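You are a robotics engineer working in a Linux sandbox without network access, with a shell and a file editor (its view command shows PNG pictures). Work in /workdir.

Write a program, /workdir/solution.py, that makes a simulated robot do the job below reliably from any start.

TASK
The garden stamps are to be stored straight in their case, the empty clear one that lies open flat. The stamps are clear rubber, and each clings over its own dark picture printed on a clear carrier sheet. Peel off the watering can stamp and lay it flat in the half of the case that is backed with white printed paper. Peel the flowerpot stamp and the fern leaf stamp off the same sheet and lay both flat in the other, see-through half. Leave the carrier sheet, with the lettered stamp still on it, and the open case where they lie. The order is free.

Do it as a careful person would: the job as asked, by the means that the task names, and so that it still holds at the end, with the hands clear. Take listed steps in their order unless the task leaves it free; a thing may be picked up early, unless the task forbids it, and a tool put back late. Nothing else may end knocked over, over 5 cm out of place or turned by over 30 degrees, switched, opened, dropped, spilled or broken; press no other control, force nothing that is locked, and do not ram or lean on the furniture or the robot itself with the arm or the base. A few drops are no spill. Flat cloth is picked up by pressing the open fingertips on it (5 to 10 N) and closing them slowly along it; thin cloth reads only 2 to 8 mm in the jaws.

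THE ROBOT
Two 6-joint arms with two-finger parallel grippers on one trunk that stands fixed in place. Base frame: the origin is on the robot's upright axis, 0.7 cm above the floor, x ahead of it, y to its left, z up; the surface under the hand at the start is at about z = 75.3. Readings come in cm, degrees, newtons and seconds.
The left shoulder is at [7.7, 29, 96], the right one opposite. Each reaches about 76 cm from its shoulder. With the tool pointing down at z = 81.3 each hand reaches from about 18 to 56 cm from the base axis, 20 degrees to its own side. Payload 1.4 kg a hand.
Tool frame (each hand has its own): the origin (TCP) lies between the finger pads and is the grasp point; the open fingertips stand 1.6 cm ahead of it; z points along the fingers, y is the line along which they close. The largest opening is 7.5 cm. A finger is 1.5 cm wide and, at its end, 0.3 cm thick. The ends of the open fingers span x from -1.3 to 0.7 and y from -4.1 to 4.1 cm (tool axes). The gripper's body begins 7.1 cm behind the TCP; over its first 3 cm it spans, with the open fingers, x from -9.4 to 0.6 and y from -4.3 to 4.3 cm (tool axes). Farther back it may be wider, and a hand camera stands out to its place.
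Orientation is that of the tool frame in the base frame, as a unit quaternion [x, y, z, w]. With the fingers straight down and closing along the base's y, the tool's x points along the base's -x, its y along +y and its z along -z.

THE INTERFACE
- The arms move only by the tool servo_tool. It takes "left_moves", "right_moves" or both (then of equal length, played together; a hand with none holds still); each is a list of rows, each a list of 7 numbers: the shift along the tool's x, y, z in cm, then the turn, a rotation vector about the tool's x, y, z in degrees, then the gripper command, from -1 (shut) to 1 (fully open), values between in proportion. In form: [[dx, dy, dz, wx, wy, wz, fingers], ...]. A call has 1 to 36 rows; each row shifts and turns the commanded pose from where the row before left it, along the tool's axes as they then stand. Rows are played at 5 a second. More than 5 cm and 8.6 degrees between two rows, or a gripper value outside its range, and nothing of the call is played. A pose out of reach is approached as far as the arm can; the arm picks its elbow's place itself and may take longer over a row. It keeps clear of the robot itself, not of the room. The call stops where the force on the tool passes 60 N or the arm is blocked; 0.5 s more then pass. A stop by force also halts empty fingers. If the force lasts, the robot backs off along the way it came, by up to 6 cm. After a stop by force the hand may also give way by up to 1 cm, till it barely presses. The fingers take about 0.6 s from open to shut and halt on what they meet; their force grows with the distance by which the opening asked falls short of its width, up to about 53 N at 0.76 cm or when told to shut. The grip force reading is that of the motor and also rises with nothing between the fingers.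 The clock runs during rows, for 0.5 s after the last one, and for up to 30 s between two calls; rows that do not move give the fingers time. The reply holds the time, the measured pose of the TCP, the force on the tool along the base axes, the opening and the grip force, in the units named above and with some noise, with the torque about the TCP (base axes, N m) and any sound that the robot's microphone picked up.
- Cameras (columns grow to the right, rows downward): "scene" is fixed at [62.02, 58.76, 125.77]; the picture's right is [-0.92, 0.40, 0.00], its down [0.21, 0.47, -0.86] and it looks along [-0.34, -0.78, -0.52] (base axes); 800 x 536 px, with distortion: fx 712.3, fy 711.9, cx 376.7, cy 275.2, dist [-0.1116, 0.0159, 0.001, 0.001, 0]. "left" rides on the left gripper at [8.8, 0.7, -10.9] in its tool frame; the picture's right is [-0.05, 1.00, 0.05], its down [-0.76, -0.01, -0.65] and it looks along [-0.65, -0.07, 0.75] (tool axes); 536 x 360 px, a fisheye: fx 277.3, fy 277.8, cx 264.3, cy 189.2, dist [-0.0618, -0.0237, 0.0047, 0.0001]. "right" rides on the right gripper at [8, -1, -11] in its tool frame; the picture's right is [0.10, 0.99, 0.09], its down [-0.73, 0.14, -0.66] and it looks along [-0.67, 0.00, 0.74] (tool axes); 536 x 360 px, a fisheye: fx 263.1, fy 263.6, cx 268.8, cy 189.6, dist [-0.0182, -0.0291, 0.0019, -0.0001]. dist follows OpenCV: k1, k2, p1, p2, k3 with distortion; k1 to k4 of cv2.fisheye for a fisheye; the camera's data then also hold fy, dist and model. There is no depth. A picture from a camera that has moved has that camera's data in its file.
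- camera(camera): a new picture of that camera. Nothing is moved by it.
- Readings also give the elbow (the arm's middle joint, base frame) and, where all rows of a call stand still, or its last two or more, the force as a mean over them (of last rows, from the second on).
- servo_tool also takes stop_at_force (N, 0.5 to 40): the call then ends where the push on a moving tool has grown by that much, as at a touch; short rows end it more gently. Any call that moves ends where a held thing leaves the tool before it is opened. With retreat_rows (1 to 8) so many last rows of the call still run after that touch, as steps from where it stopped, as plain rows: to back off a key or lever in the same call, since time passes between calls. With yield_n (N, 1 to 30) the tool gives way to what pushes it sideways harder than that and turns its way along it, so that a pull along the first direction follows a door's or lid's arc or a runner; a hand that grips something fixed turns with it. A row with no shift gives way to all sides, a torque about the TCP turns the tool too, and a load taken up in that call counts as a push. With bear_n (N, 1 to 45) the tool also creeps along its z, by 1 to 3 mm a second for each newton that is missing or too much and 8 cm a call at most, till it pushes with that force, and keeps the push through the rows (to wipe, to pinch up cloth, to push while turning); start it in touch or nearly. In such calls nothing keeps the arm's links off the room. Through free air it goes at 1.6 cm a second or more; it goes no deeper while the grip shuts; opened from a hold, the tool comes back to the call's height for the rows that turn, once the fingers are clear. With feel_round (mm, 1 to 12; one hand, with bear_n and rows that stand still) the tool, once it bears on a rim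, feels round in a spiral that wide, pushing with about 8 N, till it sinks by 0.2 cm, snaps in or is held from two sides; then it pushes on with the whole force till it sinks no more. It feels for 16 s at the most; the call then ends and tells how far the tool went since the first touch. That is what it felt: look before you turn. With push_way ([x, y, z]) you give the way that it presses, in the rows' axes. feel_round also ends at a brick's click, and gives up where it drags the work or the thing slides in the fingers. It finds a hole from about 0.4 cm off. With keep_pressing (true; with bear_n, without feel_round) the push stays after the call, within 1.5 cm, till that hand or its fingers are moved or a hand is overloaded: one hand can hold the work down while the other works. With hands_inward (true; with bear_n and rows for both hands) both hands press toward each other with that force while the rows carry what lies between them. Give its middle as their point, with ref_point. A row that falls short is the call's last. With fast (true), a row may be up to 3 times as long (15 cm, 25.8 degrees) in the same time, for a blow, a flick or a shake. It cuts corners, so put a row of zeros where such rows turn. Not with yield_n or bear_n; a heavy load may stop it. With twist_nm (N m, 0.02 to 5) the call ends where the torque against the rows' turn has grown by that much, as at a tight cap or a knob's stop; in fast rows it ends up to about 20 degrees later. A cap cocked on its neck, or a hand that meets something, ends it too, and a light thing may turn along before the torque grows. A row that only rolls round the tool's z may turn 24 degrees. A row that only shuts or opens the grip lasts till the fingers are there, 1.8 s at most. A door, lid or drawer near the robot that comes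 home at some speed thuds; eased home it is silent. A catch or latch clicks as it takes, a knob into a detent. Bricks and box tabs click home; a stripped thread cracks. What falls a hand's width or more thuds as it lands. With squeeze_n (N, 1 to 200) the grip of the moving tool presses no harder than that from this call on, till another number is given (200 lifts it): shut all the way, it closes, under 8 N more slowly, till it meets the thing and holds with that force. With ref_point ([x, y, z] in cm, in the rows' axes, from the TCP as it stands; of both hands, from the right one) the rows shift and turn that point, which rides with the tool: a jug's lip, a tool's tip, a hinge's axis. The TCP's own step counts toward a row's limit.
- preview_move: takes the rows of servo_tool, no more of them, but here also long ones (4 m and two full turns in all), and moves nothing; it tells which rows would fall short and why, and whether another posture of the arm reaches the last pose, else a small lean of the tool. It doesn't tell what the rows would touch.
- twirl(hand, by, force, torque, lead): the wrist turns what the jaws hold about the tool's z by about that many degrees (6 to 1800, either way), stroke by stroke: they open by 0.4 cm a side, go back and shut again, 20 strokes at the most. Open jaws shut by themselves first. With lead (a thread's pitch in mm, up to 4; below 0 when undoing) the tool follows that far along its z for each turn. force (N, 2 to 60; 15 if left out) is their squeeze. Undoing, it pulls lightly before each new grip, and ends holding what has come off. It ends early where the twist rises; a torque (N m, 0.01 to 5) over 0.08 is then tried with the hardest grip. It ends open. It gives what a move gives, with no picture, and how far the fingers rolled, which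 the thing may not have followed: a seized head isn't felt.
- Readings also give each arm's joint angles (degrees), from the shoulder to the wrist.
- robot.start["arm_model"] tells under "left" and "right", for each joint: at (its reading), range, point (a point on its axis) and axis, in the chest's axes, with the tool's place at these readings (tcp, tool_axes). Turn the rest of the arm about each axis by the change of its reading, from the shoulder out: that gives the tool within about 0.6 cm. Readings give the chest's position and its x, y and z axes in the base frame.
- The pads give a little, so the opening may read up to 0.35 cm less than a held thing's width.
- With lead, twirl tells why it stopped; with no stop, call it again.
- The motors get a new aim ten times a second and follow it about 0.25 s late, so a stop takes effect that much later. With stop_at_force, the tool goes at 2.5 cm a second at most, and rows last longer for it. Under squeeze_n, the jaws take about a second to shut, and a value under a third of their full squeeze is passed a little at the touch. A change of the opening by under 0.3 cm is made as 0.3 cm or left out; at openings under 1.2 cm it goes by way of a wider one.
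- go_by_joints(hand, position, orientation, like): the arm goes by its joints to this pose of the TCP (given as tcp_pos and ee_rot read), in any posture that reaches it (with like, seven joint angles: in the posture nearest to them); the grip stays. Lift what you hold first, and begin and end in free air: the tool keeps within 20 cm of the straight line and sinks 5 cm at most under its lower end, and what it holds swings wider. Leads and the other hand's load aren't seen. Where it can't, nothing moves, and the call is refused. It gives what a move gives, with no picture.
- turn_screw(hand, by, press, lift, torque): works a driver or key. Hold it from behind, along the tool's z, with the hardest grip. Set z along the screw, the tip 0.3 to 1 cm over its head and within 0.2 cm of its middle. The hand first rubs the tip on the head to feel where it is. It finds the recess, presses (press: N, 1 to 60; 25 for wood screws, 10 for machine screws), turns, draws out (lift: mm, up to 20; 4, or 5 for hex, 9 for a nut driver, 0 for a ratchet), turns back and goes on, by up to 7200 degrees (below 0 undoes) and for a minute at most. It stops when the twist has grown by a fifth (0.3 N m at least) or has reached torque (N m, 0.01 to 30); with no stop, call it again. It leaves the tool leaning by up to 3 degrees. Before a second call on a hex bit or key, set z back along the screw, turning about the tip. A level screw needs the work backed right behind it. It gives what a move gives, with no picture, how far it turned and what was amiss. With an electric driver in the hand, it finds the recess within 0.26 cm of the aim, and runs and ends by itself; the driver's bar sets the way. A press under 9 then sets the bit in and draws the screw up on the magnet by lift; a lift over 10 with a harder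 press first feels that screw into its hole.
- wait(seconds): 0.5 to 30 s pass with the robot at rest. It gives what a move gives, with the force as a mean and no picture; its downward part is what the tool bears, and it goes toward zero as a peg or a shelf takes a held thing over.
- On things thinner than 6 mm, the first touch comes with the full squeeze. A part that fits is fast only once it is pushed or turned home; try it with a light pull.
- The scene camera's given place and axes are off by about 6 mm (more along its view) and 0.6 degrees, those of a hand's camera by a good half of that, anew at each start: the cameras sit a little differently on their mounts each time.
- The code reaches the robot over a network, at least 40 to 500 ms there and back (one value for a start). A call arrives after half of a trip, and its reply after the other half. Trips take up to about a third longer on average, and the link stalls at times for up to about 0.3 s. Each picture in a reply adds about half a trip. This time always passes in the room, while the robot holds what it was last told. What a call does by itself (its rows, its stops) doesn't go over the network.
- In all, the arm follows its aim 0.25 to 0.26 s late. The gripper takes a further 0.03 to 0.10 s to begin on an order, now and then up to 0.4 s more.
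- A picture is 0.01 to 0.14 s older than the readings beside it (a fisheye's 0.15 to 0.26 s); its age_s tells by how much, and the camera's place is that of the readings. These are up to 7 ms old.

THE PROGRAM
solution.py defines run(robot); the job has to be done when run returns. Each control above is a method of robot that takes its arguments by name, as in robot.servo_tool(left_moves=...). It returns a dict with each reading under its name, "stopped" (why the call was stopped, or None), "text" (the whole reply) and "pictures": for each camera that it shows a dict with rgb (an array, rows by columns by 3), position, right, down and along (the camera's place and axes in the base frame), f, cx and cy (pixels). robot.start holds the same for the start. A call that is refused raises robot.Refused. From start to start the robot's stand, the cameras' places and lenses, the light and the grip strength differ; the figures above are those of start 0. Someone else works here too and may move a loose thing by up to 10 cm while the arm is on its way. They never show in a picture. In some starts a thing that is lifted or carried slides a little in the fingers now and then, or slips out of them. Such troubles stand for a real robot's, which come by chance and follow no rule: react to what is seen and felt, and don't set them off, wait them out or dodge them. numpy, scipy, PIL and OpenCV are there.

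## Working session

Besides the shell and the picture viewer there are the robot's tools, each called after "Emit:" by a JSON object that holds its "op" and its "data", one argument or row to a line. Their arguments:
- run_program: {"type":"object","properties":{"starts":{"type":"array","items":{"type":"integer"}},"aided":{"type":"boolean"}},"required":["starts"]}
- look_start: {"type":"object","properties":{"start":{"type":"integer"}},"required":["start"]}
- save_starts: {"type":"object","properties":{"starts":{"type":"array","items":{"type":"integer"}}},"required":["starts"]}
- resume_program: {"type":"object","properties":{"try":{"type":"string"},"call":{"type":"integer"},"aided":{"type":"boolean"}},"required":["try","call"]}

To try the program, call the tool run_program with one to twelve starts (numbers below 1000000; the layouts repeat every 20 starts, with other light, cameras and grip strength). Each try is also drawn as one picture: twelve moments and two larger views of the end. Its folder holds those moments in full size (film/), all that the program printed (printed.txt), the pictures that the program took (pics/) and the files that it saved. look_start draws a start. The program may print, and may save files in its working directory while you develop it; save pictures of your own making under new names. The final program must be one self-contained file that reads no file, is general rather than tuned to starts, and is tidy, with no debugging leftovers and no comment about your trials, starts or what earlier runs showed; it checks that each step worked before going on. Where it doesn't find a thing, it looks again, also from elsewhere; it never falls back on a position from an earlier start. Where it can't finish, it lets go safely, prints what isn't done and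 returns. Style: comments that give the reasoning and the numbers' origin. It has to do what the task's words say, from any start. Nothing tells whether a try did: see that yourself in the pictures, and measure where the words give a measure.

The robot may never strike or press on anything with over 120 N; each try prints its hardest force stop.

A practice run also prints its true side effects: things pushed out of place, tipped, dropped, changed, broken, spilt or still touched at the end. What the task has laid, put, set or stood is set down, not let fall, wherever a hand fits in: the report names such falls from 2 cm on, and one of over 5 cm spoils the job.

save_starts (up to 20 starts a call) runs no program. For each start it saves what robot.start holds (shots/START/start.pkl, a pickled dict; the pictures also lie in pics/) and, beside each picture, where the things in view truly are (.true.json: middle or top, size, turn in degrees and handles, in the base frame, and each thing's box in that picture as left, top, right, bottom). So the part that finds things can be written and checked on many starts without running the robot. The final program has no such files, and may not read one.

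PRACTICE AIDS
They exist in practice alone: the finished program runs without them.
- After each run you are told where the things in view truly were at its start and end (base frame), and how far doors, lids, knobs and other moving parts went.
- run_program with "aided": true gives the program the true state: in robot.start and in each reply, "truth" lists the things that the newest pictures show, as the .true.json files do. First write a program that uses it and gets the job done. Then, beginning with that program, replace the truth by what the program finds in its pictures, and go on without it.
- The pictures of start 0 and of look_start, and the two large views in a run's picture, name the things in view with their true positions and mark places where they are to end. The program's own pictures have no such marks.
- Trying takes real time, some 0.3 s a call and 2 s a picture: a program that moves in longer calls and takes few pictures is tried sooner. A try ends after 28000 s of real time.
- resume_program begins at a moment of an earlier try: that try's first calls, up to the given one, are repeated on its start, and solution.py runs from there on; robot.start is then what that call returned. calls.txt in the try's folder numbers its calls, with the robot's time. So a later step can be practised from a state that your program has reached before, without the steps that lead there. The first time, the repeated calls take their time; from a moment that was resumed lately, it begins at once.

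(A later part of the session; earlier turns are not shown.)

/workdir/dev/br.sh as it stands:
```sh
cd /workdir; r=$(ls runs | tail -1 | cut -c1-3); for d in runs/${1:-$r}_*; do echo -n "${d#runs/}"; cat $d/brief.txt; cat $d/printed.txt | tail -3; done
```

Emit:
{"op": "run_program", "data": {
  "starts": [0,1,7,9,5,50],
  "aided": true
}}

```text
start 0: the program ran to its end; ended at 993 s after 731 calls; force stops 0; side effects: stamp fern doesn't lie flat; picture: runs/033_start0/film.png
truly, at the start (base frame, cm): watering can stamp middle [56.4, 7.4, 75.7], turned 3.0 degrees; garden stamp case cover tray top [38.6, 8.5, 75.6], turned -87.0 degrees; flowerpot stamp middle [55.0, -3.5, 75.7], turned 3.0 degrees; garden stamp case base tray top [39.3, -6.4, 75.6], turned -87.0 degrees; fern stamp middle [59.1, -1.8, 75.7], turned 3.0 degrees; garden stamp case middle [39.3, -6.5, 75.7], turned -87.0 degrees; garden stamp case spine middle [38.9, 1.1, 75.4], turned to 90.0 degrees (shut 0.0, open 90.0); garden stamp case lid middle [38.6, 9.1, 75.6], turned to 90.0 degrees (shut 0.0, open 90.0); garden stamp case sleeve middle [38.6, 8.7, 75.4], turned to -0.0 degrees (shut 0.0, open 5.0); watering can stamp sheet middle [56.9, 2.4, 75.5], turned 3.0 degrees; thank-you stamp middle [56.9, 3.0, 75.7], turned 3.0 degrees; cardstock sheet middle [60.8, 27.6, 75.4], its own corners [[51.8, 34.1, 75.4], [51.7, 21.4, 75.4], [69.8, 21.2, 75.4], [69.9, 33.9, 75.4]], 100% lying open; tea stamp case spine middle [75.8, -22.8, 76.7], turned to -0.0 degrees (shut 0.0, open 90.0); desk mat middle [74.2, 3.2, 75.4], turned -87.0 degrees; tea stamp case sleeve middle [76.1, -29.4, 77.4], turned to -0.0 degrees (shut 0.0, open 5.0); tea stamp case lid middle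 [76.2, -29.9, 77.2], turned to -0.0 degrees (shut 0.0, open 90.0)
truly, at the end (base frame, cm): watering can stamp middle [36.9, 8.9, 75.8], turned 2.0 degrees; garden stamp case cover tray top [38.4, 8.4, 75.6], turned -88.0 degrees; flowerpot stamp middle [36.9, -6.8, 75.8], turned -4.0 degrees; garden stamp case base tray top [39.0, -6.5, 75.6], turned -88.0 degrees; fern stamp middle [49.2, -5.9, 75.9], turned 3.0 degrees; garden stamp case lid middle [38.4, 9.0, 75.6], turned to 90.0 degrees (shut 0.0, open 90.0); garden stamp case sleeve middle [38.4, 8.5, 75.4], turned to -0.0 degrees (shut 0.0, open 5.0); garden stamp case middle [39.0, -6.6, 75.7], turned -88.0 degrees; garden stamp case spine middle [38.7, 1.0, 75.4], turned to 90.0 degrees (shut 0.0, open 90.0); cardstock sheet middle [60.8, 27.6, 75.4], its own corners [[51.8, 34.1, 75.4], [51.7, 21.4, 75.4], [69.8, 21.2, 75.4], [69.9, 33.9, 75.4]], 100% lying open; cardstock sheet middle [60.6, 43.1, 75.4], its own corners [[51.1, 48.8, 75.4], [52.1, 36.1, 75.4], [70.1, 37.5, 75.4], [69.1, 50.2, 75.4]], 100% lying open; thank-you stamp middle [55.4, 2.0, 75.7], turned 2.0 degrees; watering can stamp sheet middle [55.4, 1.4, 75.6], turned 2.0 degrees
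truly, parts that move: garden stamp case spine turns from 0 (shut) to 90 (open) degrees: 90 at the start, 90 to 90 on the way, 90 at the end; garden stamp case lid turns from 0 (shut) to 90 (open) degrees: 90 at the start, 90 to 90 on the way, 90 at the end; garden stamp case sleeve turns from 0 (shut) to 5 (open) degrees: -0 at the start, -0 to -0 on the way, -0 at the end; tea stamp case spine turns from 0 (shut) to 90 (open) degrees: -0 at the start, -0 to -0 on the way, -0 at the end; tea stamp case sleeve turns from 0 (shut) to 5 (open) degrees: -0 at the start, -0 to -0 on the way, -0 at the end; tea stamp case lid turns from 0 (shut) to 90 (open) degrees: -0 at the start, -0 to -0 on the way, -0 at the end
Not done: the fern leaf stamp, because it is nowhere to be seen.

start 1: the program ran to its end; ended at 1589 s after 995 calls; force stops 0; side effects: case garden was pushed out of place; case garden hangs over the edge; picture: runs/033_start1/film.png
truly, at the start (base frame, cm): watering can stamp middle [50.0, 9.0, 77.0], turned -6.0 degrees; garden stamp case cover tray top [32.6, 12.6, 76.9], turned -96.0 degrees; flowerpot stamp middle [47.1, -1.6, 77.0], turned -6.0 degrees; garden stamp case base tray top [31.1, -2.2, 76.9], turned -96.0 degrees; fern stamp middle [51.4, -0.5, 77.0], turned -6.0 degrees; garden stamp case middle [31.1, -2.4, 77.0], turned -96.0 degrees; garden stamp case lid middle [32.6, 13.2, 76.9], turned to 90.0 degrees (shut 0.0, open 90.0); garden stamp case sleeve middle [32.6, 12.7, 76.7], turned to -0.0 degrees (shut 0.0, open 5.0); garden stamp case spine middle [31.8, 5.2, 76.7], turned to 90.0 degrees (shut 0.0, open 90.0); thank-you stamp middle [49.9, 4.6, 77.0], turned -6.0 degrees; watering can stamp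 sheet middle [49.8, 4.0, 76.8], turned -6.0 degrees; cardstock sheet middle [57.2, 28.4, 76.7], its own corners [[49.2, 36.0, 76.7], [47.3, 23.5, 76.7], [65.2, 20.8, 76.7], [67.1, 33.4, 76.7]], 100% lying open; tea stamp case spine middle [65.0, -23.6, 78.0], turned to -0.0 degrees (shut 0.0, open 90.0); tea stamp case sleeve middle [64.4, -30.2, 78.7], turned to -0.0 degrees (shut 0.0, open 5.0); tea stamp case lid middle [64.3, -30.7, 78.5], turned to -0.0 degrees (shut 0.0, open 90.0); tea stamp case middle [64.4, -30.3, 77.6], turned -96.0 degrees
truly, at the end (base frame, cm): watering can stamp middle [22.3, 3.1, 77.1], turned -38.0 degrees; garden stamp case cover tray top [23.1, 2.0, 76.9], turned -124.0 degrees; garden stamp case base tray top [14.8, -10.4, 76.9], turned -124.0 degrees; fern stamp middle [22.4, -13.4, 77.1], turned -32.0 degrees; garden stamp case middle [14.7, -10.5, 77.0], turned -124.0 degrees; garden stamp case spine middle [19.0, -4.1, 76.7], turned to 90.0 degrees (shut 0.0, open 90.0); garden stamp case lid middle [23.5, 2.5, 76.9], turned to 90.0 degrees (shut 0.0, open 90.0); garden stamp case sleeve middle [23.2, 2.1, 76.7], turned to -0.0 degrees (shut 0.0, open 5.0); cardstock sheet middle [57.2, 28.4, 76.7], its own corners [[49.2, 36.0, 76.7], [47.3, 23.5, 76.7], [65.2, 20.8, 76.7], [67.1, 33.4, 76.7]], 100% lying open; grid paper pad middle [55.2, -43.8, 77.0], turned -96.0 degrees; thank-you stamp middle [50.0, 3.9, 77.0], turned -5.0 degrees; watering can stamp sheet middle [49.9, 3.3, 76.9], turned -5.0 degrees; tea stamp case sleeve middle [64.4, -30.2, 78.7], turned to -0.0 degrees (shut 0.0, open 5.0); tea stamp case lid middle [64.3, -30.7, 78.5], turned to -0.0 degrees (shut 0.0, open 90.0); cardstock sheet middle [59.2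, 43.8, 76.7], its own corners [[50.5, 50.7, 76.7], [49.8, 38.0, 76.7], [67.8, 36.9, 76.7], [68.6, 49.6, 76.7]], 100% lying open; tea stamp case middle [64.4, -30.3, 77.6], turned -96.0 degrees
truly, parts that move: garden stamp case lid turns from 0 (shut) to 90 (open) degrees: 90 at the start, 87.6 to 90 on the way, 90 at the end; garden stamp case sleeve turns from 0 (shut) to 5 (open) degrees: -0 at the start, -0 to -0 on the way, -0 at the end; garden stamp case spine turns from 0 (shut) to 90 (open) degrees: 90 at the start, 87.6 to 90 on the way, 90 at the end; tea stamp case spine turns from 0 (shut) to 90 (open) degrees: -0 at the start, -0 to -0 on the way, -0 at the end; tea stamp case sleeve turns from 0 (shut) to 5 (open) degrees: -0 at the start, -0 to -0 on the way, -0 at the end; tea stamp case lid turns from 0 (shut) to 90 (open) degrees: -0 at the start, -0 to -0 on the way, -0 at the end
Not done: the fern leaf stamp, because the carrier sheet or the open case is nowhere to be seen.

start 7: the program ran to its end; ended at 733 s after 552 calls; force stops 0; side effects: stamp pot doesn't lie flat; picture: runs/033_start7/film.png
truly, at the start (base frame, cm): watering can stamp middle [50.1, -3.1, 77.3], turned 0.0 degrees; garden stamp case cover tray top [32.4, -1.3, 77.2], turned -90.0 degrees; flowerpot stamp middle [48.3, -13.9, 77.3], turned 0.0 degrees; garden stamp case base tray top [32.5, -16.2, 77.2], turned -90.0 degrees; fern stamp middle [52.5, -12.5, 77.3], turned 0.0 degrees; garden stamp case lid middle [32.4, -0.7, 77.2], turned to 90.0 degrees (shut 0.0, open 90.0); garden stamp case sleeve middle [32.4, -1.2, 77.0], turned to -0.0 degrees (shut 0.0, open 5.0); garden stamp case spine middle [32.5, -8.7, 77.1], turned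 to 90.0 degrees (shut 0.0, open 90.0); garden stamp case middle [32.5, -16.3, 77.3], turned -90.0 degrees; thank-you stamp middle [50.5, -7.5, 77.3], turned 0.0 degrees; watering can stamp sheet middle [50.5, -8.1, 77.2], turned 0.0 degrees; cardstock sheet middle [55.3, 16.9, 77.0], its own corners [[46.6, 23.7, 77.0], [46.0, 11.0, 77.0], [64.1, 10.2, 77.0], [64.7, 22.8, 77.0]], 100% lying open; cardstock sheet middle [55.7, 32.4, 77.0], its own corners [[46.4, 38.4, 77.0], [46.9, 25.7, 77.0], [65.0, 26.5, 77.0], [64.5, 39.1, 77.0]], 100% lying open
truly, at the end (base frame, cm): watering can stamp middle [31.4, -2.0, 77.4], turned 0.0 degrees; garden stamp case cover tray top [32.6, -1.5, 77.2], turned -88.0 degrees; flowerpot stamp middle [42.6, -15.0, 77.8], turned 15.0 degrees; garden stamp case base tray top [33.1, -16.4, 77.2], turned -88.0 degrees; fern stamp middle [36.4, -16.7, 77.4], turned 1.0 degrees; garden stamp case middle [33.1, -16.6, 77.3], turned -88.0 degrees; garden stamp case spine middle [32.9, -8.9, 77.1], turned to 90.0 degrees (shut 0.0, open 90.0); cardstock sheet middle [55.7, 32.4, 77.0], its own corners [[46.4, 38.4, 77.0], [46.9, 25.7, 77.0], [65.0, 26.5, 77.0], [64.5, 39.1, 77.0]], 100% lying open; garden stamp case sleeve middle [32.6, -1.4, 77.0], turned to -0.0 degrees (shut 0.0, open 5.0); garden stamp case lid middle [32.6, -0.9, 77.2], turned to 90.0 degrees (shut 0.0, open 90.0); cardstock sheet middle [55.3, 16.9, 77.0], its own corners [[46.6, 23.7, 77.0], [46.0, 11.0, 77.0], [64.1, 10.2, 77.0], [64.7, 22.8, 77.0]], 100% lying open; watering can stamp sheet middle [50.5, -7.9, 77.2], turned 0.0 degrees; thank-you stamp middle [50.5, -7.3, 77.3], turned 0.0 degrees; tea stamp case spine middle [68.4, -34.0, 78.3], turned to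 -0.0 degrees (shut 0.0, open 90.0); tea stamp case sleeve middle [68.4, -40.7, 79.0], turned to -0.0 degrees (shut 0.0, open 5.0); tea stamp case lid middle [68.4, -41.2, 78.8], turned to -0.0 degrees (shut 0.0, open 90.0)
truly, parts that move: garden stamp case lid turns from 0 (shut) to 90 (open) degrees: 90 at the start, 90 to 90 on the way, 90 at the end; garden stamp case sleeve turns from 0 (shut) to 5 (open) degrees: -0 at the start, -0 to -0 on the way, -0 at the end; garden stamp case spine turns from 0 (shut) to 90 (open) degrees: 90 at the start, 90 to 90 on the way, 90 at the end; tea stamp case spine turns from 0 (shut) to 90 (open) degrees: -0 at the start, -0 to -0 on the way, -0 at the end; tea stamp case sleeve turns from 0 (shut) to 5 (open) degrees: -0 at the start, -0 to -0 on the way, -0 at the end; tea stamp case lid turns from 0 (shut) to 90 (open) degrees: -0 at the start, -0 to -0 on the way, -0 at the end; butterfly stamp case spine turns from 0 (shut) to 90 (open) degrees: 0 at the start, 0 to 0 on the way, 0 at the end
Not done: the flowerpot stamp, because the hand's camera loses it close by.

start 9: the program ran to its end; ended at 864 s after 613 calls; force stops 0; side effects: none; picture: runs/033_start9/film.png
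truly, at the start (base frame, cm): watering can stamp middle [58.7, 12.7, 75.6], turned 4.0 degrees; garden stamp case cover tray top [40.9, 13.4, 75.5], turned -86.0 degrees; flowerpot stamp middle [57.6, 1.8, 75.6], turned 4.0 degrees; garden stamp case base tray top [42.0, -1.5, 75.5], turned -86.0 degrees; fern stamp middle [61.7, 3.5, 75.6], turned 4.0 degrees; garden stamp case middle [42.0, -1.6, 75.6], turned -86.0 degrees; garden stamp case lid middle [40.9, 14.0, 75.5], turned to 90.0 degrees (shut 0.0, open 90.0); garden stamp case sleeve middle [40.9, 13.5, 75.3], turned to -0.0 degrees (shut 0.0, open 5.0); garden stamp case spine middle [41.4, 6.0, 75.3], turned to 90.0 degrees (shut 0.0, open 90.0); watering can stamp sheet middle [59.4, 7.8, 75.4], turned 4.0 degrees; thank-you stamp middle [59.3, 8.4, 75.6], turned 4.0 degrees
truly, at the end (base frame, cm): watering can stamp middle [41.2, 13.0, 75.6], turned 4.0 degrees; garden stamp case cover tray top [41.0, 13.0, 75.5], turned -84.0 degrees; flowerpot stamp middle [39.9, -1.8, 75.7], turned 3.0 degrees; garden stamp case base tray top [42.6, -1.9, 75.5], turned -84.0 degrees; fern stamp middle [55.9, 1.6, 75.6], turned 4.0 degrees; garden stamp case lid middle [40.9, 13.6, 75.5], turned to 90.0 degrees (shut 0.0, open 90.0); garden stamp case sleeve middle [41.0, 13.1, 75.3], turned to -0.0 degrees (shut 0.0, open 5.0); garden stamp case spine middle [41.8, 5.6, 75.3], turned to 90.0 degrees (shut 0.0, open 90.0); garden stamp case middle [42.6, -2.0, 75.6], turned -84.0 degrees; cardstock sheet middle [62.5, 33.1, 75.2], its own corners [[53.4, 39.2, 75.2], [53.6, 26.5, 75.2], [71.7, 26.9, 75.2], [71.5, 39.6, 75.2]], 100% lying open; thank-you stamp middle [59.6, 7.2, 75.6], turned 5.0 degrees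; watering can stamp sheet middle [59.6, 6.6, 75.4], turned 5.0 degrees; cardstock sheet middle [61.9, 48.6, 75.2], its own corners [[52.3, 53.9, 75.2], [53.6, 41.3, 75.2], [71.6, 43.2, 75.2], [70.3, 55.8, 75.2]], 100% lying open
truly, parts that move: garden stamp case lid turns from 0 (shut) to 90 (open) degrees: 90 at the start, 90 to 90 on the way, 90 at the end; garden stamp case sleeve turns from 0 (shut) to 5 (open) degrees: -0 at the start, -0 to -0 on the way, -0 at the end; garden stamp case spine turns from 0 (shut) to 90 (open) degrees: 90 at the start, 90 to 90 on the way, 90 at the end; tea stamp case spine turns from 0 (shut) to 90 (open) degrees: -0 at the start, -0 to -0 on the way, -0 at the end; tea stamp case sleeve turns from 0 (shut) to 5 (open) degrees: -0 at the start, -0 to -0 on the way, -0 at the end
Not done: the fern leaf stamp, because the hand's camera loses it close by.

start 5: the program ran to its end; ended at 758 s after 490 calls; force stops 0; side effects: stamp can doesn't lie flat; picture: runs/033_start5/film.png
truly, at the start (base frame, cm): watering can stamp middle [44.5, 0.4, 76.2], turned -5.0 degrees; garden stamp case cover tray top [27.0, 3.9, 76.1], turned -95.0 degrees; flowerpot stamp middle [41.6, -10.2, 76.2], turned -5.0 degrees; garden stamp case base tray top [25.6, -10.9, 76.1], turned -95.0 degrees; fern stamp middle [45.9, -9.2, 76.2], turned -5.0 degrees; garden stamp case middle [25.6, -11.0, 76.2], turned -95.0 degrees; watering can stamp sheet middle [44.3, -4.6, 76.0], turned -5.0 degrees; thank-you stamp middle [44.3, -4.0, 76.2], turned -5.0 degrees; garden stamp case spine middle [26.3, -3.4, 75.9], turned to 90.0 degrees (shut 0.0, open 90.0); garden stamp case sleeve middle [27.0, 4.1, 75.9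], turned to -0.0 degrees (shut 0.0, open 5.0); garden stamp case lid middle [27.1, 4.5, 76.1], turned to 90.0 degrees (shut 0.0, open 90.0); tea stamp case spine middle [59.6, -32.2, 77.2], turned to -0.0 degrees (shut 0.0, open 90.0); desk mat middle [61.5, -6.2, 75.9], turned -95.0 degrees; cardstock sheet middle [53.5, 35.2, 75.9], its own corners [[44.9, 42.1, 75.9], [44.1, 29.4, 75.9], [62.2, 28.3, 75.9], [62.9, 41.0, 75.9]], 100% lying open; tea stamp case sleeve middle [59.0, -38.8, 77.9], turned to -0.0 degrees (shut 0.0, open 5.0); tea stamp case lid middle [58.9, -39.3, 77.7], turned to -0.0 degrees (shut 0.0, open 90.0)
truly, at the end (base frame, cm): watering can stamp middle [37.2, -0.5, 76.7], turned -4.0 degrees; garden stamp case cover tray top [26.9, 3.9, 76.1], turned -95.0 degrees; flowerpot stamp middle [23.3, -11.2, 76.3], turned -4.0 degrees; garden stamp case base tray top [25.6, -10.9, 76.1], turned -95.0 degrees; fern stamp middle [28.9, -11.6, 76.3], turned -5.0 degrees; garden stamp case middle [25.6, -11.0, 76.2], turned -95.0 degrees; cardstock sheet middle [51.6, 19.8, 75.9], its own corners [[43.6, 27.4, 75.9], [41.7, 14.8, 75.9], [59.6, 12.2, 75.9], [61.5, 24.8, 75.9]], 100% lying open; garden stamp case lid middle [27.0, 4.6, 76.1], turned to 90.0 degrees (shut 0.0, open 90.0); cardstock sheet middle [53.5, 35.2, 75.9], its own corners [[44.9, 42.1, 75.9], [44.1, 29.4, 75.9], [62.2, 28.3, 75.9], [62.9, 41.0, 75.9]], 100% lying open; garden stamp case sleeve middle [27.0, 4.1, 75.9], turned to -0.0 degrees (shut 0.0, open 5.0); garden stamp case spine middle [26.3, -3.4, 75.9], turned to 90.0 degrees (shut 0.0, open 90.0); watering can stamp sheet middle [42.2, -5.9, 76.1], turned -5.0 degrees; thank-you stamp middle [42.3, -5.3, 76.2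], turned -5.0 degrees; tea stamp case spine middle [59.6, -32.2, 77.2], turned to -0.0 degrees (shut 0.0, open 90.0); tea stamp case sleeve middle [59.0, -38.8, 77.9], turned to -0.0 degrees (shut 0.0, open 5.0); tea stamp case lid middle [58.9, -39.3, 77.7], turned to -0.0 degrees (shut 0.0, open 90.0)
truly, parts that move: garden stamp case spine turns from 0 (shut) to 90 (open) degrees: 90 at the start, 90 to 90 on the way, 90 at the end; garden stamp case sleeve turns from 0 (shut) to 5 (open) degrees: -0 at the start, -0 to -0 on the way, -0 at the end; garden stamp case lid turns from 0 (shut) to 90 (open) degrees: 90 at the start, 90 to 90 on the way, 90 at the end; tea stamp case spine turns from 0 (shut) to 90 (open) degrees: -0 at the start, -0 to -0 on the way, -0 at the end; tea stamp case sleeve turns from 0 (shut) to 5 (open) degrees: -0 at the start, -0 to -0 on the way, -0 at the end; tea stamp case lid turns from 0 (shut) to 90 (open) degrees: -0 at the start, -0 to -0 on the way, -0 at the end; butterfly stamp case spine turns from 0 (shut) to 90 (open) degrees: 0 at the start, 0 to 0 on the way, 0 at the end; leaf stamp case spine turns from 0 (shut) to 90 (open) degrees: 0 at the start, 0 to 0 on the way, 0 at the end
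Not done: the watering can stamp, because the hand's camera loses it close by.

start 50: the program ran to its end; ended at 2156 s after 1220 calls; force stops 0; side effects: none; picture: runs/033_start50/film.png
truly, at the start (base frame, cm): watering can stamp middle [56.2, 11.3, 77.3], turned 5.0 degrees; garden stamp case cover tray top [38.3, 11.7, 77.2], turned -85.0 degrees; flowerpot stamp middle [55.2, 0.4, 77.3], turned 5.0 degrees; garden stamp case base tray top [39.6, -3.2, 77.2], turned -85.0 degrees; fern stamp middle [59.3, 2.2, 77.3], turned 5.0 degrees; garden stamp case lid middle [38.3, 12.3, 77.2], turned to 90.0 degrees (shut 0.0, open 90.0); garden stamp case sleeve middle [38.3, 11.8, 76.9], turned to -0.0 degrees (shut 0.0, open 5.0); garden stamp case middle [39.6, -3.3, 77.3], turned -85.0 degrees; garden stamp case spine middle [39.0, 4.3, 77.0], turned to 90.0 degrees (shut 0.0, open 90.0); thank-you stamp middle [56.8, 7.0, 77.3], turned 5.0 degrees; watering can stamp sheet middle [56.9, 6.4, 77.1], turned 5.0 degrees; cardstock sheet middle [59.7, 31.7, 76.9], its own corners [[50.5, 37.7, 76.9], [50.9, 25.0, 76.9], [69.0, 25.6, 76.9], [68.5, 38.3, 76.9]], 100% lying open; cardstock sheet middle [58.9, 47.2, 76.9], its own corners [[49.1, 52.4, 76.9], [50.7, 39.8, 76.9], [68.6, 42.0, 76.9], [67.1, 54.6, 76.9]], 100% lying open; tea stamp case spine middle [76.8, -18.0, 78.2], turned to -0.0 degrees (shut 0.0, open 90.0); desk mat middle [74.1, 7.8, 77.0], turned -85.0 degrees; tea stamp case sleeve middle [77.4, -24.7, 78.9], turned to -0.0 degrees (shut 0.0, open 5.0)
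truly, at the end (base frame, cm): watering can stamp middle [36.7, 12.6, 77.3], turned 0.0 degrees; garden stamp case cover tray top [38.3, 12.0, 77.2], turned -85.0 degrees; flowerpot stamp middle [37.5, -3.3, 77.3], turned 4.0 degrees; garden stamp case base tray top [39.6, -2.8, 77.2], turned -85.0 degrees; fern stamp middle [50.7, -0.4, 77.1], turned -13.0 degrees; garden stamp case lid middle [38.2, 12.7, 77.2], turned to 90.0 degrees (shut 0.0, open 90.0); garden stamp case sleeve middle [38.3, 12.2, 76.9], turned to -0.0 degrees (shut 0.0, open 5.0); garden stamp case spine middle [38.9, 4.7, 77.0], turned to 90.0 degrees (shut 0.0, open 90.0); garden stamp case middle [39.6, -2.9, 77.3], turned -85.0 degrees; cardstock sheet middle [59.7, 31.7, 76.9], its own corners [[50.5, 37.7, 76.9], [50.9, 25.0, 76.9], [69.0, 25.6, 76.9], [68.5, 38.3, 76.9]], 100% lying open; thank-you stamp middle [57.3, 6.5, 77.3], turned 6.0 degrees; cardstock sheet middle [58.9, 47.2, 76.9], its own corners [[49.1, 52.4, 76.9], [50.7, 39.8, 76.9], [68.6, 42.0, 76.9], [67.1, 54.6, 76.9]], 100% lying open; watering can stamp sheet middle [57.3, 5.9, 77.1], turned 6.0 degrees
truly, parts that move: garden stamp case lid turns from 0 (shut) to 90 (open) degrees: 90 at the start, 90 to 90 on the way, 90 at the end; garden stamp case sleeve turns from 0 (shut) to 5 (open) degrees: -0 at the start, -0 to -0 on the way, -0 at the end; garden stamp case spine turns from 0 (shut) to 90 (open) degrees: 90 at the start, 90 to 90 on the way, 90 at the end; tea stamp case spine turns from 0 (shut) to 90 (open) degrees: -0 at the start, -0 to -0 on the way, -0 at the end; tea stamp case sleeve turns from 0 (shut) to 5 (open) degrees: -0 at the start, -0 to -0 on the way, -0 at the end; tea stamp case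 lid turns from 0 (shut) to 90 (open) degrees: -0 at the start, -0 to -0 on the way, -0 at the end; butterfly stamp case spine turns from 0 (shut) to 90 (open) degrees: 0 at the start, 0 to 0 on the way, 0 at the end
Not done: the fern leaf stamp, because it is nowhere to be seen.
```

```bash
cd /workdir; sh dev/br.sh | sed 's/ cal0\.[0-9]*//g; s/ x-\?0\.[0-9]*//g'
```

```text
033_start0
0 can: | l14 n18 w3.36@32 s2 bare z1.5-3.2 DROP can(-10.4,6.6) y-1 t6 z0.1-1.0 
      . . . C@91 0.67(6.5,6.9,-0) TRUE can(-10.5,6.7) y-1 t6 | l14 n12 w2.46@115 C@160 0.74(-2.3,8.2,-0) DONE sh0.0,0.0,0.1/-0.4,-0.1 
160 pot: | r17 n40 w3.01@213 s2 bare z2.1-3.3 DROP pot(-3.3,-5.9) y0 t0 z0.1-0.3 
      . . S@268 0.64(-6.3,-6.2,91) TRUE pot(-3.3,-5.9) y0 t0 | r16 n20 w2.19@297 . . S@340 0.65(-5.8,-6.1,91) TRUE pot(-3.4,-5.8) y0 t0 | r16 n22 w2.19@371 . . S@415 0.59(-5.2,-6.1,91) S@417 0.66(-5.2,-6.0,91) TRUE pot(-3.2,-5.9) y0 t0 | r16 n18 w2.19@444 . . S@489 0.58(-3.1,-5.8,-4) S@491 0.63(-3.2,-5.8,-3) TRUE pot(-3.2,-6.0) y0 t0 | r14 n20 w3.01@521 s2 LEFT@525:lift_off C@569 0.79(-2.4,-7.4,-5) DONE sh-1.5,-0.4,0.1/-0.5,-0.2 
569 fern: | r26 n20 w5.52@597 s3 w3.33@607 bare z1.8-3.8 DROP fern(-6.7,-6.7) y-1 t22 z-0.2-1.0 
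      case0.56 . . . . . . . TRUE fern(-6.6,-6.7) y0 t24 | r23 n18 w3.61@700 COVERED z-0.2-1.0 STAYED . . . . . . TRUE fern(-6.5,-7.1) y1 t24 
END t24 z-0.2-1.0 t0 z0.1-0.4 t0 z0.1-0.4 case -0.3,-0.1,0.0 
 Not done: the fern leaf stamp, because it is nowhere to be seen.
033_start1
0 can: | l14 n24 w3.34@38 s2 bare z1.9-3.7 DROP can(-2.9,5.6) y-1 t1 z0.0-0.4 
      . C@90 0.51(-3.3,6.8,80) S@92 0.72(-3.6,5.6,2) TRUE can(-2.9,5.6) y-1 t1 | l14 n24 w2.46@128 C@170 0.62(-2.4,7.9,-5) DONE sh0.0,-0.1,0.1/0.0,0.0 
170 pot: | l15 n24 w3.0@202 s2 bare z1.9-3.2 DROP pot(-6.4,-6.0) y-1 t6 z-0.2-0.5 
      . C@256 0.48(-9.2,-9.4,100) S@258 0.68(-6.5,-6.0,-3) TRUE pot(-6.4,-6.0) y-1 t6 | l14 n24 w2.25@292 LEFT@293:lift_off C@336 0.77(-2.5,-7.0,-5) DONE sh0.1,-0.1,0.1/0.0,0.1 
336 fern: | l17 n18 w5.5@360 s5 w3.44@372 bare z3.0-4.9 DROP fern(-8.8,-5.6) y0 t0 z0.6-0.9 
      . . S@425 0.56(-6.7,-5.8,-1) S@427 0.57(-6.7,-5.5,179) S@429 0.61(-8.6,-5.7,-1) TRUE fern(-8.8,-5.6) y0 t0 | l14 n26 w3.42@466 C@512 0.67(8.1,-5.2,15) TRUE fern(-10.6,-5.0) y11 t10 | l14 n11 w3.49@533 C@580 0.67(7.8,-5.8,5) TRUE fern(-10.7,-4.9) y1 t0 | l14 n27 w5.5@615 C@662 0.74(7.7,-5.8,5) TRUE fern(-14.6,-8.5) y-8 t0 | l14 n11 w5.5@681 C@725 0.65(7.8,-5.8,5) TRUE fern(-18.2,-11.9) y-19 t0 | l14 n11 w5.54@744 case0.57 case0.58 C@793 0.63(8.0,-5.8,5) TRUE fern(-23.2,-13.5) y-25 t0 822 !! left hand out of reach, approached as far as the arm can: row 6 (row 6: the arm would meet the robot's body; s
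| l14 n27 w3.59@833 834 !! left hand out of reach, approached as far as the arm can: row 2 (row 2: the arm would meet the robot's body; s
case0.35 case0.53 case0.35 case0.52 case0.35 case0.53 857 !! left hand out of reach, approached as far as the arm can: row 36 (row 36: the arm would meet the robot's body;
case0.37 case0.52 case0.45 case0.52 case0.37 case0.51 case0.37 case0.51 . . . C@911 0.71(7.8,-5.5,-0) TRUE fern(-23.5,-16.4) y-22 t0 case0.58 | l13 n14 w5.52@935 case0.52 LEFT@943:touch_down 975 !! left hand out of reach, approached as far as the arm can: row 3 (row 3: the arm would meet the other arm; shor
976 !! left hand out of reach, approached as far as the arm can: row 1 (row 1: the arm would meet the other arm; shor
case0.34 case0.42 case0.43 case0.39 case0.27 case0.40 case0.45 case0.44 
END t0 z0.1-0.4 t0 z0.1-0.4 t0 z0.1-0.4 case -16.4,-8.1,0.0 
 Not done: the fern leaf stamp, because the carrier sheet or the open case is nowhere to be seen.
033_start5
0 can: | r14 n22 w3.33@36 s2 bare z1.8-3.6 DROP can(-5.5,4.9) y0 t6 z0.0-0.9 
      . . S@88 0.51(-6.0,4.9,4) S@90 0.52(-6.0,4.9,3) S@92 0.55(-6.0,4.9,3) . . TRUE can(-5.5,4.9) y0 t6 case0.41 case0.42 case0.41 case0.41 case0.42 
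132 pot: | r13 n26 w3.01@166 s2 bare z2.3-3.6 DROP pot(-8.3,-6.6) y1 t12 z0.1-1.1 
      . case0.56 . C@216 0.55(8.3,-7.2,-0) case0.57 C@218 0.61(8.2,-6.8,-0) TRUE pot(-8.3,-6.6) y1 t12 | r14 n12 w2.21@241 C@279 0.74(-2.2,-7.7,105) DONE sh-1.4,-0.8,0.1/0.0,0.0 
279 fern: | r14 n28 w5.5@313 s0 w3.3@320 bare z2.4-4.4 DROP fern(-1.9,-5.2) y0 t0 z0.1-0.4 
      case0.57 . . S@370 0.80(-1.8,-5.1,0) TRUE fern(-1.9,-5.2) y0 t0 | r13 n49 w5.5@428 s11 w3.33@446 case0.58 C@487 0.82(3.0,-8.0,-0) DONE sh-2.1,-1.3,0.1/0.0,0.0 
END t0 z0.1-0.4 t0 z0.1-0.4 t11 z0.0-1.3 case 0.0,0.0,0.0 
 Not done: the watering can stamp, because the hand's camera loses it close by.
033_start50
0 can: | l14 n24 w3.36@38 s2 bare z1.6-3.3 DROP can(-10.4,5.9) y-1 t7 z0.1-1.1 
      . . . C@95 0.65(6.9,7.9,-5) TRUE can(-10.4,5.9) y0 t6 | l14 n31 w2.56@138 . . . C@188 0.62(7.1,8.0,-5) TRUE can(-10.4,6.1) y-1 t8 | l14 n12 w2.62@212 . . . C@263 0.60(7.1,7.5,-0) C@265 0.52(5.9,7.0,-5) C@267 0.54(5.9,6.9,-170) . TRUE can(-10.4,6.3) y0 t4 | l14 n11 w2.37@294 C@335 0.69(-2.2,8.6,-5) DONE sh0.0,0.0,0.0/0.2,0.5 
335 pot: | r26 n22 w3.01@370 s2 bare z1.6-2.9 DROP pot(-3.7,-6.5) y0 t1 z0.0-0.4 
      . . S@426 0.56(-3.8,-6.2,-103) S@428 0.62(-3.8,-6.2,-98) TRUE pot(-3.7,-6.5) y0 t1 | r30 n20 w2.18@458 . . S@506 0.58(-6.4,-6.8,87) S@508 0.60(-3.7,-6.2,-98) . . . TRUE pot(-3.7,-6.6) y0 t0 | r30 n22 w2.18@546 . . S@592 0.59(-3.7,-6.2,-98) S@594 0.57(-3.5,-6.4,2) . . . TRUE pot(-3.6,-6.6) y0 t0 | r28 n22 w2.3@632 . . S@680 0.61(-3.7,-6.2,-98) TRUE pot(-3.7,-6.6) y0 t0 | r30 n20 w2.27@710 . . S@755 0.59(-6.5,-6.9,92) S@757 0.62(-3.5,-6.5,7) TRUE pot(-3.7,-6.6) y0 t0 | r21 n18 w3.1@784 s3 LEFT@789:lift_off C@834 0.74(-2.3,-7.5,-5) DONE sh0.3,-0.1,0.0/0.0,0.3 
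834 fern: | r35 n16 w5.38@856 s0 w4.96@860 HELD | r35 n22 w5.5@894 s3 w3.36@904 COVERED z0.0-0.4 STAYED S@923 0.79(2.0,-4.3,-179) TRUE fern(2.1,-4.3) y0 t0 | l36 n24 w5.5@959 s3 w3.36@969 COVERED z0.0-0.3 STAYED S@995 0.84(1.1,-5.3,163) TRUE fern(1.1,-5.4) y-19 t0 | l34 n24 w3.36@1034 DROP fern(-7.2,-5.5) y-19 t2 z-0.2-0.1 
      . . . . . . . TRUE fern(-7.2,-5.5) y-19 t2 | l32 n45 w3.36@1159 . . . . . . . TRUE fern(-7.2,-5.6) y-19 t2 
END t2 z-0.2-0.1 t0 z0.1-0.4 t0 z0.1-0.4 case 0.0,0.4,0.0 
 Not done: the fern leaf stamp, because it is nowhere to be seen.
033_start7
0 can: | r14 n24 w3.33@38 s2 bare z1.8-3.5 DROP can(-5.8,4.9) y-1 t5 z0.0-0.8 
      . . S@93 0.62(-6.3,4.8,0) TRUE can(-5.8,4.9) y-1 t5 | r14 n24 w2.52@129 LEFT@130:lift_off C@172 0.84(-1.7,7.0,-0) DONE sh0.0,0.1,0.0/0.0,0.0 
172 pot: | r14 n22 w3.02@202 s1 LEFT@205:lift_off bare z2.0-3.4 DROP pot(-8.3,-6.8) y-1 t26 z-0.3-1.4 
      . . S@256 0.73(-7.9,-6.6,100) TRUE pot(-8.3,-6.8) y-1 t26 | r14 n24 w2.09@290 . . S@335 0.57(-7.4,-6.9,8) S@337 0.51(-5.3,-6.7,93) S@339 0.67(-5.3,-6.6,90) TRUE pot(-7.8,-6.9) y14 t31 case0.41 case0.45 case0.45 case0.44 case0.45 
376 fern: | r14 n22 w5.51@404 s6 w3.28@417 bare z1.9-3.9 DROP fern(-2.0,-5.8) y0 t0 z0.0-0.3 
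      . . S@469 0.74(-2.0,-5.6,178) TRUE fern(-2.0,-5.8) y0 t0 | r14 n24 w3.25@507 C@549 0.77(3.0,-8.0,-0) DONE sh0.0,0.2,0.0/0.6,-0.3 
END t0 z0.0-0.3 t29 z-0.3-1.5 t0 z0.0-0.3 case 0.6,-0.3,0.0 
 Not done: the flowerpot stamp, because the hand's camera loses it close by.
033_start9
0 can: | l16 n24 w3.33@40 s2 bare z1.7-3.4 DROP can(-0.9,5.4) y0 t0 z0.0-0.3 
      . C@92 0.52(-3.5,6.8,90) S@94 0.71(-1.7,5.4,-1) TRUE can(-0.9,5.4) y0 t0 | l14 n50 w3.33@154 s2 C@201 0.81(-0.5,7.5,-0) DONE sh0.0,-0.2,0.0/-0.3,0.0 
201 pot: | l26 n49 w3.0@260 s1 LEFT@263:lift_off bare z1.8-3.0 DROP pot(-10.5,-5.7) y-1 t8 z0.1-0.9 
      . . S@318 0.60(-6.3,-6.0,92) TRUE pot(-10.5,-5.7) y-1 t8 | l22 n22 w2.18@352 . . . C@401 0.80(7.8,-5.4,-0) TRUE pot(-9.8,-5.6) y2 t8 | l14 n12 w2.18@424 C@468 0.77(-2.7,-6.8,-5) DONE sh0.0,-0.3,0.0/0.5,-0.3 
468 fern: | l36 n26 w5.51@502 s3 w3.29@512 bare z1.5-3.5 DROP fern(-4.1,-4.7) y-1 t0 z0.0-0.3 
      . . S@567 0.49(-4.1,-4.6,1) S@569 0.58(-4.1,-4.6,-4) S@571 0.57(-4.2,-4.7,-4) S@573 0.60(-4.1,-4.8,-2) . TRUE fern(-4.1,-4.7) y-1 t0 case0.40 case0.43 case0.41 case0.43 case0.43 
END t0 z0.0-0.3 t0 z0.1-0.4 t0 z0.1-0.4 case 0.6,-0.4,0.0 
 Not done: the fern leaf stamp, because the hand's camera loses it close by.
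```

```bash
cd /workdir && wc -l src/*.py && cat src/a_geometry.py src/b_things.py
```

```text
   72 src/a_geometry.py
  117 src/b_things.py
  254 src/c_vision.py
  238 src/d_hand.py
  449 src/e_job.py
 1130 total
from typing import Callable, NamedTuple

import cv2
import numpy as np
from numpy.linalg import inv, norm
from scipy.optimize import least_squares, lsq_linear
from scipy.spatial.transform import Rotation


class Trouble(Exception):
    """A step can't go on; the text says why."""


class Setback(Trouble):
    """One attempt at a stamp has failed."""


class HeldUp(Trouble):
    """The robot has stopped a move."""


# ------------------------------------------------------------------------------ geometry

def turn(vector):
    return Rotation.from_rotvec(vector, degrees=True).as_matrix()


def turn_vector(matrix):
    return Rotation.from_matrix(matrix).as_rotvec(degrees=True)


def pose(position=(0, 0, 0), rotation=np.eye(3)):
    result = np.eye(4)
    result[:3, :3], result[:3, 3] = rotation, position
    return result


def level(position, yaw):
    return pose(position, turn([0, 0, yaw]))


def yaw_of(frame):
    return np.degrees(np.arctan2(-frame[0, 1], frame[1, 1]))


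def raised(frame, height):
    return pose([0, 0, height]) @ frame


def apply(frame, points):
    return np.asarray(points) @ frame[:3, :3].T + frame[:3, 3]


def grid(half_x, half_y, step):
    """Points of the plane z = 0 round the origin; rows run along x, columns along y."""
    rows, columns = round(half_x / step), round(half_y / step)
    x, y = np.mgrid[-rows:rows + 1, -columns:columns + 1] * step
    return np.dstack([x, y, 0 * x])


def blur(image, sigma):
    return cv2.GaussianBlur(np.float32(image), (0, 0), sigma)


def blur_within(image, mask, sigma):
    return blur(image * mask, sigma) / (blur(mask, sigma) + 1e-4)


def disc(size):
    return cv2.getStructuringElement(cv2.MORPH_ELLIPSE, (size, size))


# ------------------------------------------------------------------- what the things look like
# Shapes are distance functions, negative inside. Their measures are those of the printed
# pictures, the sheet and the case in rectified top views.

def box(x, y, half_x, half_y):
    return np.maximum(abs(x) - half_x, abs(y) - half_y)


def oval(x, y, long, short, degrees):
    c, s = np.cos(np.radians(degrees)), np.sin(np.radians(degrees))
    return (np.hypot((x * c + y * s) / long, (y * c - x * s) / short) - 1) * short


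def stroke(x, y, x0, y0, x1, y1, radius):
    dx, dy = x1 - x0, y1 - y0
    t = np.clip(((x - x0) * dx + (y - y0) * dy) / (dx * dx + dy * dy), 0, 1)
    return np.hypot(x - x0 - t * dx, y - y0 - t * dy) - radius


def pot_print(x, y):
    return np.minimum(box(x, y + 0.32, 1.12 + 0.17 * y, 1.03), box(x, y - 1.09, 1.44, 0.29))


def fern_print(x, y):
    leaves = [oval(abs(x) - 0.49, y + 1.83 - 0.7 * i, 0.525, 0.245, 35) for i in range(6)]
    return np.min(leaves + [oval(x, y - 2.1, 0.53, 0.25, 90), box(x, y + 2.3, 0.04, 0.3)], axis=0)


def fern_outline(x, y):
    return np.minimum(fern_print(x, y), box(x, y, 0.85, 1.85))


def can_outline(x, y):
    spout, rose = stroke(x, y, 1.18, -0.92, 3.25, 1.36, 0.19), oval(x - 3.25, y - 1.36, 0.52, 0.22, -41)
    return np.min([box(x, y, 1.44, 1.53), np.hypot(x + 1.4, y - 0.1) - 0.99, spout, rose], axis=0)


def can_print(x, y):
    heart = oval(abs(x) - 0.12, y - 0.03, 0.58, 0.36, 44)
    hoops = np.minimum(box(x, y + 1.06, 1.44, 0.04), box(x, y - 0.99, 1.44, 0.04))
    inside_handle = np.maximum(np.hypot(x + 1.4, y - 0.1) - 0.78, x + 1.44)
    return np.max([can_outline(x, y), -heart, -hoops, -inside_handle], axis=0)


def lettering(x, y):
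    return box(x, y - 0.6, 2.9, 0.9)


def sheet_outline(x, y):
    return box(x, y, *SHEET_HALF)


def sheet_border(x, y):
    """The sheet's glinting edge, and the strips of tape along its two ends."""
    return np.maximum(sheet_outline(x, y), -box(x, y, SHEET_HALF[0], SHEET_HALF[1] - 0.7)) + 0.1


def case_walls(x, y):
    """The rim, and the spine with its hinges."""
    return np.minimum(abs(box(x, y, *CASE_HALF)), box(x, y, CASE_HALF[0], 1.4))


def clearance(points, things):
    """The distance from each point to the nearest of `things`, which are a pose and a shape each."""
    return np.min([shape(*np.moveaxis(apply(inv(frame), points), -1, 0)[:2]) for frame, shape in things], axis=0)


class Stamp(NamedTuple):
    name: str
    picture: Callable  # its dark print
    outline: Callable  # the print without its holes; the rubber stands out by RUBBER_MARGIN
    home: tuple        # where it clings, in the sheet's frame
    widths: tuple      # between the jaws, along its y and along its x
    grip: float        # where along its x it is pinched for peeling
    slim: bool         # whether the jaws meet it only at two narrow points
    spot: tuple        # where it goes, in the case's frame


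RUBBER_MARGIN = 0.12
# The case's frame: origin midway between the trays, x along the spine, y toward the white half.
CASE_HALF = (9.35, 14.0)
TRAY_HALF = (9.1, 6.2)
TRAY_Y = 7.45
# The fern needs the finest aim, so it goes last: bare prints are sharper landmarks than covered ones.
STAMPS = [
    Stamp('watering can', can_print, can_outline, (-0.9, 5.0), (3.3, 4.0), -0.75, False, (-2.5, TRAY_Y)),
    Stamp('flowerpot', pot_print, pot_print, (-2.2, -5.83), (3.0, 2.5), -0.7, False, (-3.0, -TRAY_Y)),
    Stamp('fern leaf', fern_print, fern_outline, (2.05, -4.43), (5.45, 2.0), 0.0, True, (3.5, -TRAY_Y)),
]

# The sheet's frame: origin in its middle, x from the pot toward the fern, y toward the can.
SHEET_HALF = (4.6, 8.8)
PIXEL = 0.025  # cm per pixel of the sheet's drawing, finer than any camera sees it
EDGE_ZONE = len(STAMPS) + 1


def draw_sheet():
    """The sheet's log brightness, the zone round each print and its edge, and what is drawn at all."""
    x, y, _ = np.moveaxis(grid(6.5, 10.5, PIXEL), -1, 0)
    prints = [stamp.picture(x - stamp.home[0], y - stamp.home[1]) < 0 for stamp in STAMPS]
    edge = box(x, y, *SHEET_HALF)
    shade = -0.85 * sum(prints) + 0.25 * (abs(edge) < 0.05)
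    zone = np.uint8(EDGE_ZONE * (abs(edge) < 0.3))
    for number, inked in enumerate(prints, 1):
        zone[cv2.dilate(np.uint8(inked), np.ones((49, 49))) > 0] = number
    return blur(shade, 1.5), zone, np.uint8((edge < 0.3) & (lettering(x, y) > 0.2))


SHADE, ZONE, DRAWN = draw_sheet()
SOFT_SHADE = blur(SHADE, 10)


def look_up(drawing, points, how=cv2.INTER_NEAREST):
    at = points[..., 1::-1] / PIXEL + np.array(drawing.shape[::-1]) // 2
    return cv2.remap(drawing, np.float32(at), None, how)
```

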